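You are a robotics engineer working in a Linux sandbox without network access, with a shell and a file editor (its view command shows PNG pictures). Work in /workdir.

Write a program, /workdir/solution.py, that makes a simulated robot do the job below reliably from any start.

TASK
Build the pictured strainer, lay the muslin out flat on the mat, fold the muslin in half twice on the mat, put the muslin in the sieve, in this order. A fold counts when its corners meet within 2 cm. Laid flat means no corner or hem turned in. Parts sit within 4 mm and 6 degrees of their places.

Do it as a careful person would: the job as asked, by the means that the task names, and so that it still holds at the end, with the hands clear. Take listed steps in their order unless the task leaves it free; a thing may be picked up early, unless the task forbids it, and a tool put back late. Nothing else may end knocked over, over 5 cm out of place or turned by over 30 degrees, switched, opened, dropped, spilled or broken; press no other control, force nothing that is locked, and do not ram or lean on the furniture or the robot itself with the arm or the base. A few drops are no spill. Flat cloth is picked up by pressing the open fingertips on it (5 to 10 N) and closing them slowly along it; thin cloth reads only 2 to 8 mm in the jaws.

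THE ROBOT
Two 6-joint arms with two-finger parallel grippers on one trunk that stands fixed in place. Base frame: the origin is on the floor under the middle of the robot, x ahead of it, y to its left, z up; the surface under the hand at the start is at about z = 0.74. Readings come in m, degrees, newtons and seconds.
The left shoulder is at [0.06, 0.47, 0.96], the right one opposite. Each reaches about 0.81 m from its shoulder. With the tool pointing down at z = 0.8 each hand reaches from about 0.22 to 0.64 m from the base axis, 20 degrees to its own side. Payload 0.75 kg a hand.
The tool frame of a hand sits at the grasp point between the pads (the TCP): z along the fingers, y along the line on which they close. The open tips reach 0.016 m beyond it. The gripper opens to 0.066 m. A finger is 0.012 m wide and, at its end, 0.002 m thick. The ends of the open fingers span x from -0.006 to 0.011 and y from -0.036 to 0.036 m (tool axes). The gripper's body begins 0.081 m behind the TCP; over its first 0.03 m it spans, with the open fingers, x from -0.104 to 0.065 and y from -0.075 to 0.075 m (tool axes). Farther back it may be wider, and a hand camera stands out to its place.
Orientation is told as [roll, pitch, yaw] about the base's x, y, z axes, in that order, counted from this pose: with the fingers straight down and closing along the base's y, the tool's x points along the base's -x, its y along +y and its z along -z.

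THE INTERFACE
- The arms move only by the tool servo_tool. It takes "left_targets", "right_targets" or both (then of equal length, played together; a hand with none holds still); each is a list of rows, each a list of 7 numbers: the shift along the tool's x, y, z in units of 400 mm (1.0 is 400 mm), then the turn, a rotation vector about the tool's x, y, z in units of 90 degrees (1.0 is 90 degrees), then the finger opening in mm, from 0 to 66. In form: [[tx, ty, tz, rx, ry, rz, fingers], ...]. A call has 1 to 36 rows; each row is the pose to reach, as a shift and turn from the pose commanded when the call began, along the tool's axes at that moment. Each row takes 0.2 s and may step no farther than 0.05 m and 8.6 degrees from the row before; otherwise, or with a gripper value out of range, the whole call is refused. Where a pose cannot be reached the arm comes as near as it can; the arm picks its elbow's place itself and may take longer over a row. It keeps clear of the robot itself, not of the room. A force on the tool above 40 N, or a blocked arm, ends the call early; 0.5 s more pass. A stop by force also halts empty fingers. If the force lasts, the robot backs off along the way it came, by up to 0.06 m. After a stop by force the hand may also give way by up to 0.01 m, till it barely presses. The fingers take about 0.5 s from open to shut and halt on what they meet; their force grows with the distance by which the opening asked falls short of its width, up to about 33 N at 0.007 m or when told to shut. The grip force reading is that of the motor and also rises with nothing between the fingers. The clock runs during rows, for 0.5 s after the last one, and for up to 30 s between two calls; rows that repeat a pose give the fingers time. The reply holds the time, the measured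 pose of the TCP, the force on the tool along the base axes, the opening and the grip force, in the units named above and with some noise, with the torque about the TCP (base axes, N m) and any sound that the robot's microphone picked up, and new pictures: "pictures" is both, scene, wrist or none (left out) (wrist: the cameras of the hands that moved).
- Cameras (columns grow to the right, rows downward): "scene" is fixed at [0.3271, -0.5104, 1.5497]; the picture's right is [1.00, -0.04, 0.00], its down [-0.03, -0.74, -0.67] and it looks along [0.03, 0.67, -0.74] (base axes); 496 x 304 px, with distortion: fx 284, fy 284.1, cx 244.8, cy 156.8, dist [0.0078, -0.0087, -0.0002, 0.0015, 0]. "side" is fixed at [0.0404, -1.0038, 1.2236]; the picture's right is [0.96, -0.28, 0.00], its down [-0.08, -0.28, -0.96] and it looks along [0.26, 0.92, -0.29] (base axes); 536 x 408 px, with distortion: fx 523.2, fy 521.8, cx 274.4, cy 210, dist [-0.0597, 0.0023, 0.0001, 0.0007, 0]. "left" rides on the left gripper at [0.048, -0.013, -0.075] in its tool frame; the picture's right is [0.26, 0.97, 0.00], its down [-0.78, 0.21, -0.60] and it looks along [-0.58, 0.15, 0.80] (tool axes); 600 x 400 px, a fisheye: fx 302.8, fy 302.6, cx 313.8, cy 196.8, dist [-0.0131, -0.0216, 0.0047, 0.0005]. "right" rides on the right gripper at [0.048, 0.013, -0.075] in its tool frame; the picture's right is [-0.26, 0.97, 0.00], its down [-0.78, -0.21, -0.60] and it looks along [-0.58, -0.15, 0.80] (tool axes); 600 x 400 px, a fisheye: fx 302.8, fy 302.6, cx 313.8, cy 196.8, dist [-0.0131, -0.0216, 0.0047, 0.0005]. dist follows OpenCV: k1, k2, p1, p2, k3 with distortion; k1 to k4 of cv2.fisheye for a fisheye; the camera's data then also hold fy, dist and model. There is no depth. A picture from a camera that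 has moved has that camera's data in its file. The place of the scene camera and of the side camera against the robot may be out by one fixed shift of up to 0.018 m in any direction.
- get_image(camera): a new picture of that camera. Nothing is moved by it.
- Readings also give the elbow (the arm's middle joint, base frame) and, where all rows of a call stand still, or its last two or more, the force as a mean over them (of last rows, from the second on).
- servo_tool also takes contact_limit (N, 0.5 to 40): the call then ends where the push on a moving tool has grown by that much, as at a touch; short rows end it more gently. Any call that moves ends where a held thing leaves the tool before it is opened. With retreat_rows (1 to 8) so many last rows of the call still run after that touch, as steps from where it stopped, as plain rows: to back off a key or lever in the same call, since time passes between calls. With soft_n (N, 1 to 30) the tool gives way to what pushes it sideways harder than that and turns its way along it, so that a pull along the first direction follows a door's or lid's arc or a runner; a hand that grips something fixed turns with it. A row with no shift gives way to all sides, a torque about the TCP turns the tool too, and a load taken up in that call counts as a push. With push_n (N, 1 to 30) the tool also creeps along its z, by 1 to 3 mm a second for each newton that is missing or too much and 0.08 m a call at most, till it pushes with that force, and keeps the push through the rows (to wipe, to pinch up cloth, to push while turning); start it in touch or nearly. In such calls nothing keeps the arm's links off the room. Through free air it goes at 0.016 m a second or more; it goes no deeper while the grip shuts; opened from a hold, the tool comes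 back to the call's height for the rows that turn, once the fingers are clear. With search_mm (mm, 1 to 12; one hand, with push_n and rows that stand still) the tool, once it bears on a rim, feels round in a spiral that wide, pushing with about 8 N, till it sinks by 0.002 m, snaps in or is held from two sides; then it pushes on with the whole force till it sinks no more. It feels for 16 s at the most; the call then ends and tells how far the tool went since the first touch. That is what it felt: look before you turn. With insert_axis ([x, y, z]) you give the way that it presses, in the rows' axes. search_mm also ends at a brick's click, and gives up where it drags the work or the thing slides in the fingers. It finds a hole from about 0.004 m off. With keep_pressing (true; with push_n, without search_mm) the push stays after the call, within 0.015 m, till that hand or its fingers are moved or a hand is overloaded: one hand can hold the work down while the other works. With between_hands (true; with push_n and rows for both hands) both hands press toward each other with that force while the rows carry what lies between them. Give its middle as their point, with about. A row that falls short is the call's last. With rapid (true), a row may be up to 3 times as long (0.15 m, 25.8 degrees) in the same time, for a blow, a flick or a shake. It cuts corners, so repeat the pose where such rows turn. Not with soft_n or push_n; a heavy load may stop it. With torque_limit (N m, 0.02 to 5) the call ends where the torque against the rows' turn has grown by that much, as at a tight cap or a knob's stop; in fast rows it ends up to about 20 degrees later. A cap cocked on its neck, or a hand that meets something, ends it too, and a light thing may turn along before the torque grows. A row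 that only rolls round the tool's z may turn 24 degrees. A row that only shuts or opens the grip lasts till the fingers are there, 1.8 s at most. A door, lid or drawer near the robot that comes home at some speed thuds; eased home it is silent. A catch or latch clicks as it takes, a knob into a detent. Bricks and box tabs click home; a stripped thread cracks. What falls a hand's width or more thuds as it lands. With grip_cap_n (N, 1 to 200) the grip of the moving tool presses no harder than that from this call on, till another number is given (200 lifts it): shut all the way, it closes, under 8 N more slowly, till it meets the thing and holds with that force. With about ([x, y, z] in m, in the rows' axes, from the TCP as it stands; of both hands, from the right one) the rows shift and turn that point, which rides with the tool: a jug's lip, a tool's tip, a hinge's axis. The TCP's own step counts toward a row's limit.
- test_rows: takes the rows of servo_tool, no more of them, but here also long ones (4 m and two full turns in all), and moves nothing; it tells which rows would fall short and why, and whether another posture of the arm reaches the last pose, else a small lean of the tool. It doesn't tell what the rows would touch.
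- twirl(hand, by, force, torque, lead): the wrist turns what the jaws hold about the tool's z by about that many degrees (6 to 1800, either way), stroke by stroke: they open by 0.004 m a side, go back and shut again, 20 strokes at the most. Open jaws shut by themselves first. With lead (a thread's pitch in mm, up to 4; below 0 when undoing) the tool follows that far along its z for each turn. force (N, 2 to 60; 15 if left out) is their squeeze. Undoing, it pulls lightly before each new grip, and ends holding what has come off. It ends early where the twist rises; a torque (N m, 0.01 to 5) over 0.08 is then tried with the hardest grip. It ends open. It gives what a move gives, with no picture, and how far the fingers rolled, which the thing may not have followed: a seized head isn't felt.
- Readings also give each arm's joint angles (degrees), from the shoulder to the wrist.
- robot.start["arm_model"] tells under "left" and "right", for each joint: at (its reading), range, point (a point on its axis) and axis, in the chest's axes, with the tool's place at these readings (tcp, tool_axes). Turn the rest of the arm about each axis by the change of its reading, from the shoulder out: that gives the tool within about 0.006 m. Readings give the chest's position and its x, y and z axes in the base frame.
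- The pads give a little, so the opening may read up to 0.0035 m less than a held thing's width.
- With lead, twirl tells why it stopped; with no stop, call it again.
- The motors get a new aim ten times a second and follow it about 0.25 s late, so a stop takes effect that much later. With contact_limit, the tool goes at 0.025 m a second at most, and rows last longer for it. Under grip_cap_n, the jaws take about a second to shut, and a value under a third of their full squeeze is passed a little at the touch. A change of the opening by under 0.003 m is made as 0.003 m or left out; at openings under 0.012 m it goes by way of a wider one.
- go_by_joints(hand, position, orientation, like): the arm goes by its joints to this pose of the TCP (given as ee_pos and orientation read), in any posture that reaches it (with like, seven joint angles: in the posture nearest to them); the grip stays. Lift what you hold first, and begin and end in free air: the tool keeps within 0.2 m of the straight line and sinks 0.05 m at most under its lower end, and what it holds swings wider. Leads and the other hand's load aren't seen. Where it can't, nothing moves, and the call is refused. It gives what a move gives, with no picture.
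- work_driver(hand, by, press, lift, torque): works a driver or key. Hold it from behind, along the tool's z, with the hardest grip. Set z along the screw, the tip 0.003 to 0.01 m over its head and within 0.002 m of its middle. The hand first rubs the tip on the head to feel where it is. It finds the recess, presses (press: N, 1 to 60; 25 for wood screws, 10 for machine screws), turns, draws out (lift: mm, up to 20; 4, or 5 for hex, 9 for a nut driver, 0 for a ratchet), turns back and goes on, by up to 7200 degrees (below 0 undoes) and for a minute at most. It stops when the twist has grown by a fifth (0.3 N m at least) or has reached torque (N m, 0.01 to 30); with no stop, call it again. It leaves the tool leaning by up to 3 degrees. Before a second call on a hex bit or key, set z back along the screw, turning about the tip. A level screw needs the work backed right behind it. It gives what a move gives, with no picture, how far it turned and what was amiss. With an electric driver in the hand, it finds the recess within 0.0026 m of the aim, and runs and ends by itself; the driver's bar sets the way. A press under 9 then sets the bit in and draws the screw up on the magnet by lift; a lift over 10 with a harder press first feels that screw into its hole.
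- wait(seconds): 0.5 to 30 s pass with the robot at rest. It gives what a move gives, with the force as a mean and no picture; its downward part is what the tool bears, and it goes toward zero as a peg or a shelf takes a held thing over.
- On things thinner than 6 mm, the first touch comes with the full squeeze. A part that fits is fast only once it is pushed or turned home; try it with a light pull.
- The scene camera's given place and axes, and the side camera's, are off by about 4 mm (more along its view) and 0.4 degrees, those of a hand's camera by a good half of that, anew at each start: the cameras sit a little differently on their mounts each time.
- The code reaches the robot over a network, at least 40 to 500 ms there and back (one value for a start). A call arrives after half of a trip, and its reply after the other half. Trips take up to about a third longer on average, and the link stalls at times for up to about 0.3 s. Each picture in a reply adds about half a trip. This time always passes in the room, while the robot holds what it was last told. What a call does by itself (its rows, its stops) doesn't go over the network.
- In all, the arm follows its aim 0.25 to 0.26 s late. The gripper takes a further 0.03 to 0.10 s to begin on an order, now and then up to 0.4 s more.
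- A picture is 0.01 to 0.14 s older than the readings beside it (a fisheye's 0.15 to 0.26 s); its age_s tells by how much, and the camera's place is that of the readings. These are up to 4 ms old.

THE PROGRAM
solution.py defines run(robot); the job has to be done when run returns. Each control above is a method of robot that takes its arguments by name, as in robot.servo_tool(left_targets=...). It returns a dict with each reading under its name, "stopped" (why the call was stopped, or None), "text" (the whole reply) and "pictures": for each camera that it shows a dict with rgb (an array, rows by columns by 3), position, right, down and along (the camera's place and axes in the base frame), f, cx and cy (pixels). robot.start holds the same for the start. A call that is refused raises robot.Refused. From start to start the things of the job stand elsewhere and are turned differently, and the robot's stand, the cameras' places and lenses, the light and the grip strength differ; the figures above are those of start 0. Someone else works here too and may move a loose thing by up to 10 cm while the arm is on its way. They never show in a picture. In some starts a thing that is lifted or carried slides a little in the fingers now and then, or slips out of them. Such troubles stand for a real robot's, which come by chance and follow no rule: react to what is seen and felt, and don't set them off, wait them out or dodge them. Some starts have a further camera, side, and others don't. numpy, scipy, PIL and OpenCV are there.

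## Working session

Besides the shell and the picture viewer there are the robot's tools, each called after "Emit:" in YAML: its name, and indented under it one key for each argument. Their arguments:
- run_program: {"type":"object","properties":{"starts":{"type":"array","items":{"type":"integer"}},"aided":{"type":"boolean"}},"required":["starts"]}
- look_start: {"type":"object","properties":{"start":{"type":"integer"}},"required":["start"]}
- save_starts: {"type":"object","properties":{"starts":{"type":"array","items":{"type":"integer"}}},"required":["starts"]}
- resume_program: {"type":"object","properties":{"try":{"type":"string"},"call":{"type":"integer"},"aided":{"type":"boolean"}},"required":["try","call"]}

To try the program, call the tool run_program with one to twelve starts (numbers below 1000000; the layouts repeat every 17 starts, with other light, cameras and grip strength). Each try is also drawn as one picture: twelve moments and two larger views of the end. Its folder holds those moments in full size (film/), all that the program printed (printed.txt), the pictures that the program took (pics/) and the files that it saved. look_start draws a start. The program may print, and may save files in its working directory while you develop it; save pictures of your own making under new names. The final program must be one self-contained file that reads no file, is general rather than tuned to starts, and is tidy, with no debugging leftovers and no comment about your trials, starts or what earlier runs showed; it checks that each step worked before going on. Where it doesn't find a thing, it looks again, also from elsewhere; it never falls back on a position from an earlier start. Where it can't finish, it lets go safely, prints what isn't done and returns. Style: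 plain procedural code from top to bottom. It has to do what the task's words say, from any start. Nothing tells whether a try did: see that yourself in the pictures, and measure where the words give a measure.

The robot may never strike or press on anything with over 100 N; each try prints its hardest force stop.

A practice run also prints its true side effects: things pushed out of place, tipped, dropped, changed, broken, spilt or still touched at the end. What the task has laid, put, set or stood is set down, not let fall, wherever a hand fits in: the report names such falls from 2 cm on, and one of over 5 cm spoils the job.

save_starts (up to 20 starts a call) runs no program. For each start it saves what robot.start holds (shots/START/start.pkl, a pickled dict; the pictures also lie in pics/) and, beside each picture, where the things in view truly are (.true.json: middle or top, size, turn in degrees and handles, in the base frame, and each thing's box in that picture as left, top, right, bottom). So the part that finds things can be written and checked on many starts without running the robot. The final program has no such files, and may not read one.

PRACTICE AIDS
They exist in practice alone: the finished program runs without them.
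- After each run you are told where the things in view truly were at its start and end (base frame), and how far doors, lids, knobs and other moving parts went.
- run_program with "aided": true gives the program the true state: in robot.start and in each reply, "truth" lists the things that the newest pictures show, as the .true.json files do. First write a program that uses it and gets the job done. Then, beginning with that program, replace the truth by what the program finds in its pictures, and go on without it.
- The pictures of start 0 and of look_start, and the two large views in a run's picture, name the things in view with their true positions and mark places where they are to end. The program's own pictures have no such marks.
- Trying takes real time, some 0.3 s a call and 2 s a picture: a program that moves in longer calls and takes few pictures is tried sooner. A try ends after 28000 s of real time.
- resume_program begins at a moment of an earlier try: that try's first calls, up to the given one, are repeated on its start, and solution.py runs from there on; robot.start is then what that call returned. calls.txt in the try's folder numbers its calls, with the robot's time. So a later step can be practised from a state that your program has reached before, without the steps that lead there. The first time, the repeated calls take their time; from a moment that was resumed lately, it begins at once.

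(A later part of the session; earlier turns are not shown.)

View /workdir/v.png

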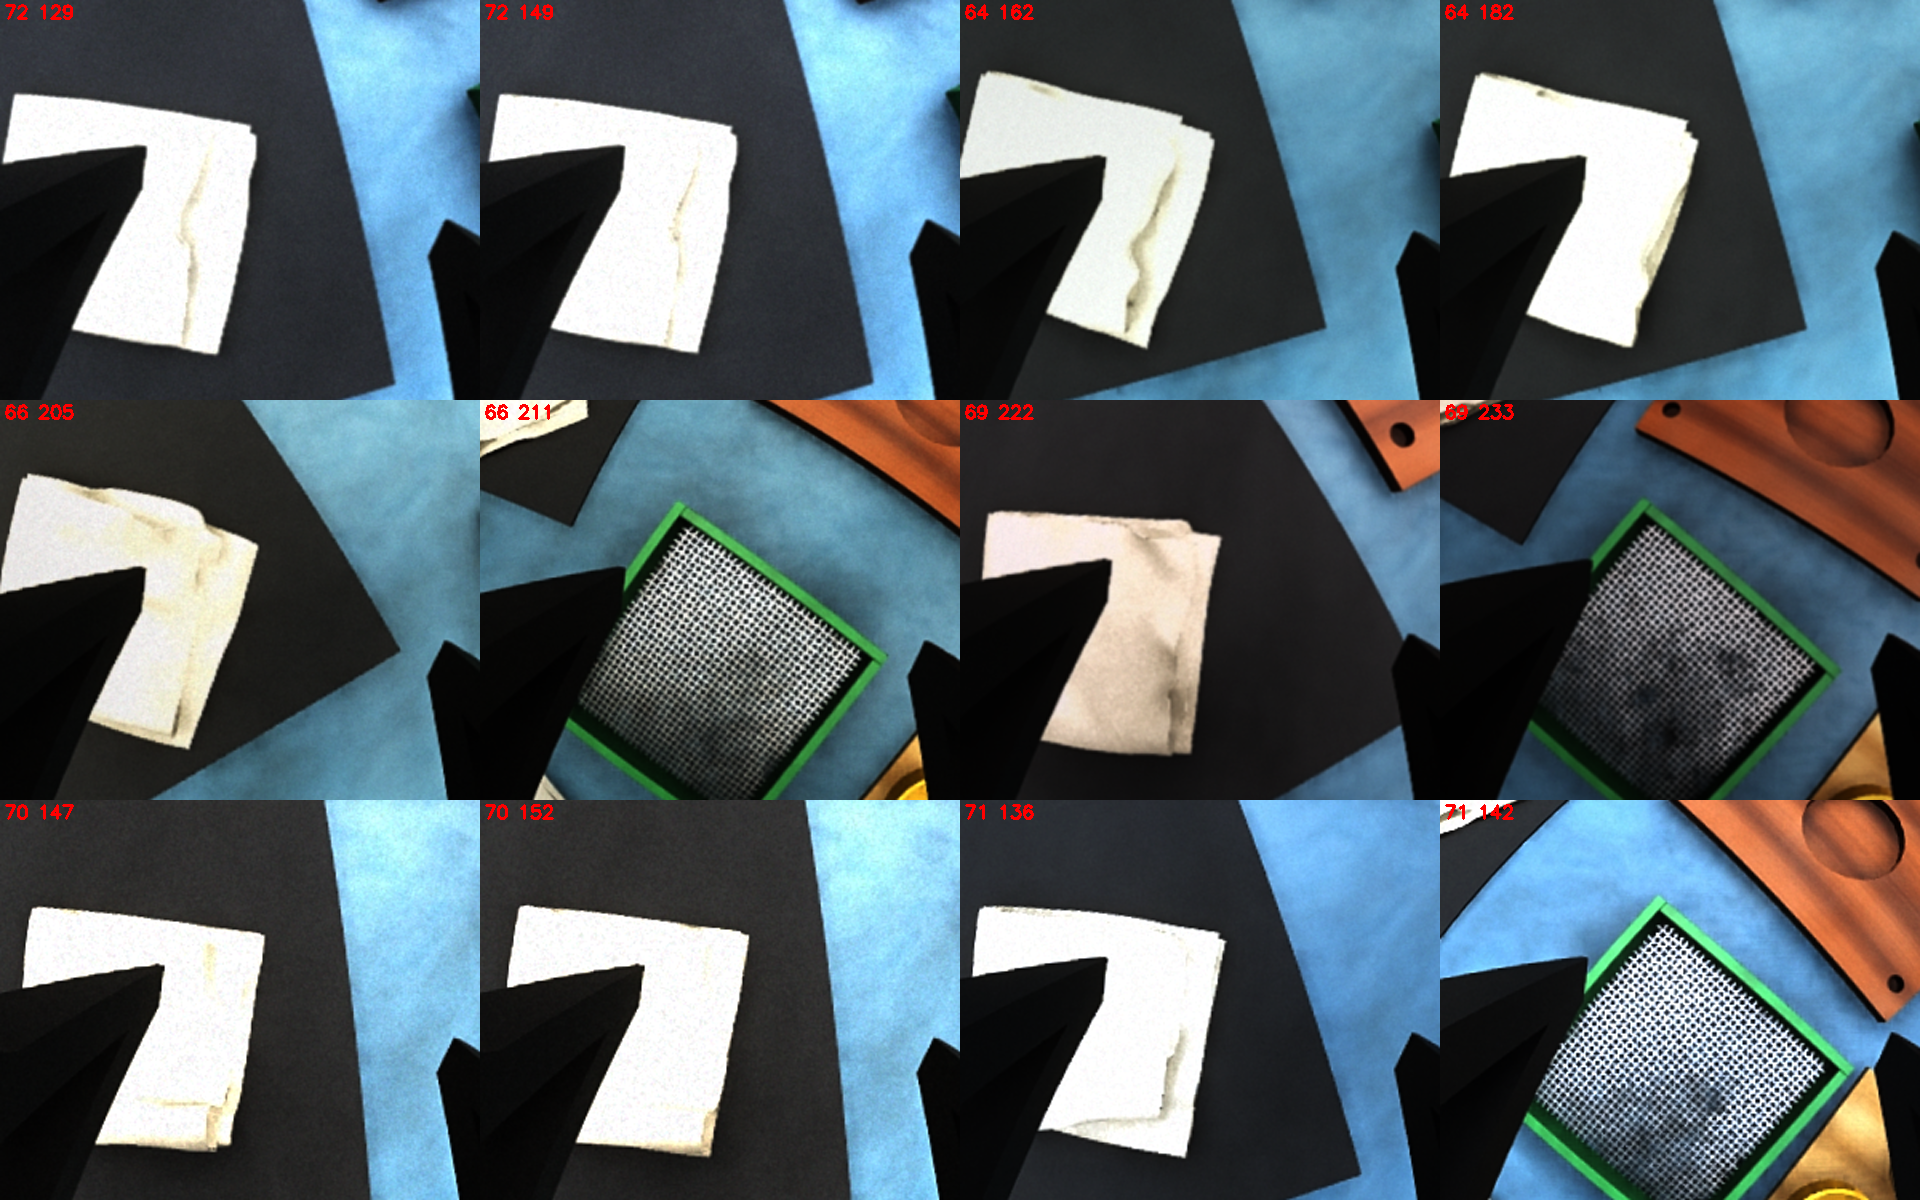

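```bash
cd /workdir && wc -l src/*.py && cat src/70_fold.py
```

```text
   101 src/10_geom.py
   262 src/20_arm.py
   175 src/30_vision.py
   105 src/35_filter.py
   161 src/40_space.py
    51 src/45_map.py
   130 src/50_things.py
   145 src/52_find.py
   279 src/55_build.py
   187 src/60_cloth.py
   192 src/63_pinch.py
   212 src/65_handle.py
   368 src/70_fold.py
    87 src/80_main.py
  2455 total


# ---------------------------------------------------------------- folding
# Layers cannot be told apart in a picture, so a corner is only seen while it juts out from the others.
# A fold's end is told by its lowest corner, the way in which the top layer was laid, and the way out to its side.

MIDDLE_RIDGE = (0.001, 0.057, 0.029, 0.0)
END_SCOOPS = [(-0.008, tab, tab, 0.0027) for tab in (0.027, 0.033, 0.036)]
CORNER_SCOOPS = [(-0.008, tab, tab, 0.0042) for tab in (0.038, 0.046, 0.05)]
STAGGER, OVERLAP, END_INSET = 0.036, 0.003, 0.045
# Where the top layer is to end (ahead, aside), how far off it may be, and how far inside its corner it is drawn back.
FIRST_FOLD = {"left": ((0.002, 0.001), (0.004, 0.007), (0.04, 0.027)), "right": ((0.002, -0.006), (0.004, 0.007), (0.04, 0.027))}
SECOND_FOLD = ((0.007, -0.002), (0.006, 0.013), (0.006, 0.013))


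def fold_ends(cloth, toward):
    """The two corners that lie behind and the two that lie ahead in this direction, in matching order."""
    turned = (np.roll(corners_of(cloth), -k, 0) for k in range(4))
    a, b, c, d = max(turned, key=lambda own: unit(own[2] - own[1] + own[3] - own[0]) @ toward)
    return np.array([a, b]), np.array([d, c])


def look_at_ends(w, ends):
    """Look straight down on these ends, and note the muslin's points at each: ahead of its corner, and out to its side."""
    options = [{hand: watch_pose(w, hand, end["corner"], SIDES[hand] * turn, 0.24) for hand, end in ends.items()}
               for turn in (0.0, -0.5, 0.5, -1.0)]
    options = [poses for poses in options if all(T is not None for T in poses.values())]
    if not options:
        raise GiveUp("cannot look at the fold")
    poses = max(options, key=lambda poses: min(clearance(w, poses), 0.02))
    for tasks in in_turns(w, [{"hand": hand, "pose": T} for hand, T in poses.items()]):
        park_others(w, tasks)
        for view in watch(w, {hand: poses[hand] for hand in tasks}):
            end = ends[view["hand"]]
            local = (MAP_XY - end["corner"][:2]) @ np.c_[end["way"], end["aside"]][:2]
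            cells = tidy(np.all(cloth_cells(w, view), 0), 1, 1) & np.all((local > -0.045) & (local < 0.05), 2)
            pieces = cv2.connectedComponents(cells)[1]
            inner = pieces[(cells > 0) & np.all(local < 0, 2)]
            end["points"] = local[pieces == np.bincount(inner).argmax()] if len(inner) > 20 else np.full((1, 2), -0.045)
            corner_map(w, view, end)  # DEV


def foremost_corner(end):
    """Where the foremost layer's corner lies: how far ahead of the end's corner, and out to its side."""
    ahead, aside = end["points"].T
    front = np.percentile(ahead[aside > aside.max() - 0.035], 99.5)
    return front, np.percentile(aside[ahead > front - np.clip(front - 0.003, 0.006, 0.016)], 99)


def beyond(end, ahead, aside):
    return end["corner"] + ahead * end["way"] + aside * end["aside"]


def true_up(w, ends):
    """Draw the top layer out until it shows at these ends, and then to its place; tell whether it lies there."""
    shown = set()
    for extra in (0.0, 0.002, 0.004, 0.005, 0.005, 0.006):
        look_at_ends(w, ends)
        drags = []
        for hand, end in ends.items():
            corner, (place, leeway, inset) = np.array(foremost_corner(end)), end["wanted"]
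            print("overhang", hand, (corner * 1e3).round(1))  # DEV
            if corner.min() < -0.035:
                return False
            if corner[0] < 0.005 and hand not in shown:
                drags.append((beyond(end, *corner - (0.04, 0.027)), 0.012 * end["way"], end["way"]))
                continue
            shown.add(hand)
            back, out = max(corner[0] - place[0], 0.0), corner[1] - place[1]
            if back > leeway[0] + extra or abs(out) > leeway[1] + extra:
                shift = -back * end["way"] - (out + 6 * inset[0] * back) * end["aside"]
                drags.append((beyond(end, *corner - inset), shift, end["way"]))
        if not drags:
            return True
        drag(w, drags)
    return False


def strip_places(w, trail):
    """Places for the middle of the doubled muslin; the best leave the left hand upright and on the mat for what follows."""
    along, costs = np.cross(UP, trail), []
    for ahead, aside in itertools.product(np.arange(-0.01, 0.035, 0.01), np.arange(-0.04, 0.005, 0.01)):
        middle = place_of(w, "mat")[:3, 3] + ahead * trail + aside * along
        loose, moved = middle - 0.06 * trail + 0.13 * along, middle - 0.06 * trail - 0.12 * along
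        scoop = at_tip(tool_axes(bearing(along - trail) - np.pi / 2, 0.0, -0.1), loose + 0.01 * (trail - along))
        shortfalls = (0.026 - on_mat_by(w, loose), 0.01 - on_mat_by(w, moved), -0.01 - on_mat_by(w, moved + 0.12 * trail),
                      0.016 - room_left(arm_balls(w, "left", scoop)[3:], w["blocks"].values()),
                      np.linalg.norm((moved + END_INSET * trail - w["left"]["points"][1])[:2]) - 0.585)
        costs.append((np.sum(np.maximum(shortfalls, 0) ** 2) + 0.02 * (ahead ** 2 + aside ** 2), middle))
    return [middle for _, middle in sorted(costs, key=lambda option: option[0])]


def middle_routes(w, hand, middle, spoke, way, trail, end):
    """Ways for a hand to lift a point of the fold line, swing round and trail both halves down: (grasp, poses)."""
    swing = wrap(bearing(trail) - bearing(way))
    stages = [(middle + (end - 0.18 * trail - middle) * share + 0.145 * UP, share) for share in np.linspace(0, 1, 4)]
    stages += [(end - behind * trail + height * UP, 1.0) for behind, height in ((0.135, 0.1), (0.045, 0.04), (0.0, 0.008))]
    found = []
    for grasp in grasps_at(w, hand, middle + spoke - MIDDLE_RIDGE[2] * way, way, MIDDLE_RIDGE):
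        yaw, route = split_turn(w[hand], grasp["pose"])[2], []
        for point, share in stages:
            T = hold_pose(w, hand, point + rot(UP * swing * share) @ (spoke + 0.0015 * unit(spoke)), yaw + swing * share)
            if T is None or abs(split_turn(w[hand], T)[2] - yaw - swing * share) > 1:
                break
            route.append(T)
        else:
            found.append((grasp, route))
    return found


def plan_first_fold(w, cloth):
    """Both hands' grasps and routes, and the way they trail the muslin; or None."""
    behind, ahead = fold_ends(cloth, heading(yaw_of(lay_frame(w))))
    way = unit((ahead - behind).sum(0))
    right, left = sorted((behind + ahead) / 2 - STAGGER / 2 * way, key=lambda point: point[1])
    for turn, choice in ((-0.7, 0), (-0.55, 0), (-0.7, 4), (-0.4, 0), (-0.55, 10)):
        trail = heading(turn)
        end = strip_places(w, trail)[choice] + 0.058 * trail
        for reach in ((0.36, -0.36), (0.4, -0.4), (0.39, -0.43), (0.36, -0.45), (0.3, -0.3)):
            options = [middle_routes(w, hand, (left + right) / 2, own * (left - right), way, trail, end)
                       for hand, own in zip(HANDS, reach)]
            for both in sorted(itertools.product(*options), key=lambda both: both[0][0]["cost"] + both[1][0]["cost"]):
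                grasps, routes = (dict(zip(HANDS, own)) for own in zip(*both))
                if tightest(w, {hand: grasps[hand]["pose"] for hand in HANDS}, routes) > 0.004:
                    print("fold plan", turn, choice, reach, ((end - 0.058 * trail - place_of(w, "mat")[:3, 3]) @ np.c_[trail, np.cross(UP, trail)] * 1e3).round(), [np.degrees(split_turn(w[h], T)).round() for h in HANDS for T in (grasps[h]["pose"], routes[h][3], routes[h][-1])])  # DEV
                    return grasps, routes, trail
    return None


def find_lower_corners(w, ends):
    """Move the ends' corners to those of the lower layer, which juts out; tell whether they are a hem's length apart."""
    look_at_ends(w, ends)
    choices = []
    for end in ends.values():
        ahead, aside = foremost_corner(end)
        widest = end["points"][end["points"][:, 0] > ahead - 0.022, 1].max()
        choices.append([(0.0, beyond(end, ahead, aside)), (0.004, beyond(end, ahead, widest))])
    miss, first, second = min(((abs(np.linalg.norm(a - b) - SIDE) + doubt_a + doubt_b, a, b)
                               for (doubt_a, a), (doubt_b, b) in itertools.product(*choices)), key=lambda option: option[0])
    for end, corner in zip(ends.values(), (first, second)):
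        end["corner"] = corner
    return miss < 0.02


def fold_first(w, cloth):
    """Lift the flat muslin along its middle line, trail it down and true it up; tell whether the corners were seen to meet."""
    plan = plan_first_fold(w, cloth)
    if plan is None:
        lay_anew(w, cloth, True)
        return False
    grasps, routes, way = plan
    begin_fold(w, 1, -grasps["left"]["way"], 1); w["_way"] = -way  # DEV
    if not pinch(w, grasps):
        return False
    carry(w, {hand: routes[hand][:4] for hand in HANDS}, 0.025)
    held = carry(w, {hand: routes[hand][4:] for hand in HANDS}, 0.018)
    w["held_at"], w["open_side"] = [tip_of(tool(w, hand)) for hand in HANDS], -way
    let_go(w, dict.fromkeys(HANDS, way), 0.024)
    closed, hem = fold_ends(search_cloth(w), -way)
    lengths = (closed - hem) @ way
    ends = {hand: {"corner": hem[k], "way": -way, "aside": unit(hem[k] - hem[1 - k]), "wanted": FIRST_FOLD[hand],
                   "short": 0.03 + np.clip(lengths[k] - 0.133, -0.012, 0.015)} for hand, k in zip(HANDS, np.argsort(-hem[:, 1]))}
    print("lengths", lengths)  # DEV
    if not held or np.abs(lengths - 0.134).max() > 0.03 or not find_lower_corners(w, ends):
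        return False
    print("lower", np.linalg.norm(ends["left"]["corner"] - ends["right"]["corner"]), [(h, e["corner"].round(4), round(e["short"] * 1e3)) for h, e in ends.items()]); ends_state(w, ends)  # DEV
    drag(w, [(beyond(end, -0.035 - end["short"], -0.028), -(end["short"] + 0.012) * way, way) for end in ends.values()])
    if not true_up(w, ends):
        return False
    w["ends"] = {hand: beyond(end, *np.percentile(end["points"], 99.7, axis=0)) for hand, end in ends.items()}
    cloth_state(w, "trued")  # DEV
    drag(w, [(beyond(end, -0.011, -0.013), np.zeros(3), end["way"]) for end in ends.values()], 5.0)
    return True


def scoops_at(w, cloth, point, way, style):
    """The left hand's ways to scoop up all layers near a point."""
    return [grasp for grasp in edge_grasps(w, "left", cloth, point, way, style) if grasp["style"] == style]


def turning_route(w, grasp, start, goal):
    """How far back the fingers can point, and the poses that turn the muslin's point `start` over onto `goal`; or None."""
    way, first = unit(goal - start), tip_of(grasp["held"])
    span = goal - start + (OVERLAP - 2 * (first - start) @ way) * way
    twist = 2 * wrap(bearing(way) - bearing(grasp["way"]))
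    hinge = np.cross(UP, rot(UP * twist) @ grasp["way"])
    for back in np.arange(0.6, -0.65, -0.1):
        route = [at_tip(rot(hinge * back * share) @ rot(UP * twist * share) @ grasp["held"][:3, :3],
                        first + span * (1 - np.cos(np.pi * share)) / 2
                        + UP * (0.008 * share + 0.38 * (span @ way) * np.sin(np.pi * share)))
                 for share in np.linspace(0.1, 1.0, 10)]
        if all(fits(w, "left", T, 0.003) for T in [shifted(route[-1], 0.03 * way)] + route[::-1]):
            return back, route
    return None


def layer_left(w, grasp):
    """Whether the left hand's camera still sees muslin lying where this scoop has lifted it from."""
    cloth, seen = cloth_cells(w, look(w, "left"))
    middle = tip_of(grasp["held"]) - (0.25 * grasp["style"][2] + 0.005) * grasp["way"]
    zone = seen & covered(upright(*middle, bearing(grasp["way"])), 0.009, 0.02)
    print("zone", zone.sum(), (cloth & zone).sum())  # DEV
    return (cloth & zone).sum() > 0.5 * zone.sum()


def lift_all_layers(w, grasp, route):
    """Scoop up the muslin's edge and lift it along the route; put it back if it slips or a layer stays behind."""
    if not pinch(w, {"left": grasp}, again=False):
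        return False
    held = carry(w, {"left": route}, 0.014)
    cloth_state(w, "lifted")  # DEV
    if held and not layer_left(w, grasp):
        return True
    carry(w, {"left": route[-2::-1] + [raised(grasp["held"], 0.005)]}, 0.014)
    let_go(w, {"left": -grasp["way"]}, grasp["style"][2])
    return False


def plan_second_fold(w, cloth, style):
    """The best way for the left hand to scoop up one end of the doubled muslin and turn it over, or None."""
    plans = []
    for cost, (moved, resting) in enumerate((HANDS[::-1], HANDS)):
        start, goal = w["ends"][moved], w["ends"][resting]
        way = unit(goal - start)
        across = np.cross(way, np.cross(way, w["open_side"]))
        for skew in (0.0, 0.25, 0.5):
            for grasp in scoops_at(w, cloth, start + END_INSET * across, np.cos(skew) * way + np.sin(skew) * across, style):
                if found := turning_route(w, grasp, start, goal):
                    plans.append({"cost": cost + grasp["cost"] + 4 * skew ** 2 - 1.5 * found[0], "grasp": grasp,
                                  "back": found[0], "route": found[1],
                                  "end": {"corner": goal, "way": way, "aside": -across, "wanted": SECOND_FOLD}})
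    return min(plans, key=lambda plan: plan["cost"], default=None)


def fold_second(w):
    """Turn one end of the doubled muslin over onto the other; tell whether the corners were seen to meet."""
    for style in END_SCOOPS:
        cloth = search_cloth(w)
        plan = plan_second_fold(w, cloth, style) if has_folds(cloth, 1) else None
        if plan is None:
            return False
        route, end = plan["route"], plan["end"]
        print("turn", plan["grasp"]["style"], round(plan["back"], 2), round(plan["cost"], 2), end["way"].round(1)); begin_fold(w, 2, end["way"], end["corner"])  # DEV
        if lift_all_layers(w, plan["grasp"], route[:3]):
            break
    else:
        return False
    held = carry(w, {"left": route[3:]}, 0.014)
    settle(w, "left", route[-1], 0.003, TIP, 1)
    print("turned", miss_of(w, "left", route[-1], TIP) * 1e3, w["left"]["opening"]); cloth_state(w, "down")  # DEV
    level = at_tip(rot(np.cross(end["way"], UP) * max(plan["back"], 0)) @ route[-1][:3, :3], tip_of(route[-1]) - 0.002 * UP)
    let_go(w, {"left": end["way"]}, style[2] + 0.006, poses={"left": level}, opening=20.0)
    cloth_state(w, "released")  # DEV
    w.update(held_at=[end["corner"]], let_go_at=end["corner"], loose_end={hand_at(w, end["corner"]): end}, folded_twice=held)
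    if held:
        drag(w, [(beyond(end, -0.048, -0.028), 0.012 * end["way"], end["way"])])
    return held and true_up(w, w["loose_end"])


# ---------------------------------------------------------------- into the sieve

SIEVE_DEPTH, SIEVE_INSIDE = 0.028, 0.079


def sieve_route(w, grasp, inward):
    """The left hand's poses that take the hanging muslin over the sieve and trail it in, and the way it trails; or None."""
    sieve, routes = place_of(w, "sieve"), []
    floor, first_yaw = sieve[:3, 3] - UP * SIEVE_DEPTH, split_turn(w["left"], grasp["held"])[2]
    for way in (heading(yaw_of(sieve) + (k + 0.5) * np.pi / 2) for k in range(4)):
        yaw = first_yaw + wrap(bearing(way) - bearing(-inward))
        points = [floor + way * ahead + UP * height for ahead, height in
                  ((-0.078, 0.193), (-0.078, 0.143), (-0.024, 0.09), (0.03, 0.036), (0.05, 0.009))]
        route = [hold_pose(w, "left", np.r_[(tip_of(grasp["held"]) + 0.1 * inward)[:2], points[0][2]], first_yaw)]
        route += [hold_pose(w, "left", point, yaw, margin=-1.0) for point in points]
        if all(T is not None for T in route) and all(abs(split_turn(w["left"], T)[2] - yaw) < 1 for T in route[1:]):
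            routes.append((abs(yaw - first_yaw) + 4 * tilt_of(route[-1] @ pose(DOWN)), route, way))
    return min(routes, key=lambda option: option[0])[1:] if routes else None


def plan_carry(w, cloth, style):
    """How the left hand scoops up the folded muslin by its loose corners: grasp, first lift, route and its way; or None."""
    corners = corners_of(cloth)
    corner = min(corners, key=lambda corner: np.linalg.norm(corner - w["held_at"][0]))
    inward, grasps = unit(corners.mean(0) - corner), []
    for skew in (0.0, 0.3, -0.3, 0.6, -0.6):
        way = rot(UP * skew) @ inward
        grasps += [dict(grasp, cost=grasp["cost"] + 12 * skew ** 2)
                   for grasp in scoops_at(w, cloth, corner + 0.04 * abs(skew) * (inward - way), way, style)]
    for grasp in sorted(grasps, key=lambda grasp: grasp["cost"]):
        plan, yaw = sieve_route(w, grasp, inward), split_turn(w["left"], grasp["held"])[2]
        lift = [hold_pose(w, "left", tip_of(grasp["held"]) + ahead * inward + height * UP, yaw)
                for ahead, height in ((0.005, 0.03), (0.03, 0.07))]
        if plan is not None and all(T is not None for T in lift):
            print("carry", grasp["style"], np.degrees(wrap(bearing(grasp["way"]) - bearing(inward))).round(), np.degrees(split_turn(w["left"], grasp["pose"])).round(), np.degrees(split_turn(w["left"], plan[0][-1])).round())  # DEV
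            return grasp, lift, *plan
    return None


def press_corners(w, T, way):
    """Stroke down the tab by which the muslin was set in the sieve at T."""
    move(w, "left", shifted(T, 0.05 * UP - 0.012 * way), grip=0.0)
    move(w, "left", shifted(T, 0.015 * UP - 0.004 * way), shifted(T, 0.006 * UP + 0.018 * way), step=0.01)
    touch_down(w, {"left": shifted(T, 0.02 * way)})
    rise(w, ["left"], 0.07)


def look_into_sieve(w):
    """The points of the sieve's floor that muslin covers, their share of it, and the share of its rim under muslin."""
    sieve = place_of(w, "sieve")
    view = without_surroundings(w, view_of(w, sieve[:3, 3], 0.5, 0.3), sieve[2, 3] + 0.01)
    colour, seen = overhead(view, sieve[2, 3] - SIEVE_DEPTH + 0.008)
    floor = seen & covered(sieve, SIEVE_INSIDE, SIEVE_INSIDE)
    mesh, white = np.percentile(colour[floor, 0], [12, 97])
    least = max(0.4 * mesh + 0.6 * white, 1.2 * mesh)
    cloth = (tidy(colour[..., 0] > least, 4, 0) > 0) & floor
    colour, seen = overhead(view, sieve[2, 3])
    rim = seen & covered(sieve, 0.0855, 0.0855) & ~covered(sieve, 0.0815, 0.0815)
    on_rim = (colour[..., 0] > least) & (colour[..., 0] > 0.88 * colour[..., 1]) & rim
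    print("in sieve", round(cloth.sum() / floor.sum(), 2), round(on_rim.sum() / max(rim.sum(), 1), 3), mesh, white, floor.sum())  # DEV
    return MAP_XY[cloth], cloth.sum() / floor.sum(), on_rim.sum() / max(rim.sum(), 1)


def fetch_from_sieve(w, points):
    """Take the muslin, which covers these points, out of the sieve and back to the mat."""
    sieve = place_of(w, "sieve")
    inner = points[np.linalg.norm(points - sieve[:2, 3], axis=1) < 0.035]
    spot = np.r_[inner.mean(0) if len(inner) else sieve[:2, 3], sieve[2, 3] - SIEVE_DEPTH + 0.008]
    T = hold_pose(w, "left", spot, outward(w, "left", spot), margin=-1.0)
    route = None if T is None else trail_route(w, "left", T)
    if route is None:
        raise GiveUp("the muslin lies badly in the sieve")
    trail_out(w, {"hand": "left", "way": unit(T[:3, 1] * [1, 1, 0]), "style": RIDGE, "pose": T, "held": T}, route)


def put_in_sieve(w):
    """Scoop up the folded muslin by its loose corners and lay it in the sieve; tell whether it is seen to lie there."""
    recheck(w, "sieve")
    for style in CORNER_SCOOPS:
        cloth = search_cloth(w)
        plan = plan_carry(w, cloth, style) if has_folds(cloth, 2) else None
        if plan is None:
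            return False
        grasp, lift, route, way = plan
        if lift_all_layers(w, grasp, lift):
            break
        if not true_up(w, w["loose_end"]):
            return False
    else:
        return False
    held = carry(w, {"left": route[:1]}, 0.025) and carry(w, {"left": route[1:2]}, 0.025)
    cloth_state(w, "hanging")  # DEV
    if held:
        carry(w, {"left": route[2:]}, 0.012)
    cloth_state(w, "down")  # DEV
    regain_aims(w, ["left"])
    set_grips(w, ["left"], 20.0)
    ahead = shifted(tool(w, "left"), 0.018 * way)
    move(w, "left", ahead, raised(ahead, 0.055), grip=26.0, step=0.014)
    cloth_state(w, "laid")  # DEV
    if held:
        press_corners(w, route[-1], way)
    points, on_floor, on_rim = look_into_sieve(w)
    cloth_state(w, "end")  # DEV
    if 0.45 < on_floor < 0.8 and on_rim < 0.015:
        return True
    if on_floor > 0.15:
        fetch_from_sieve(w, points)
    return False
```

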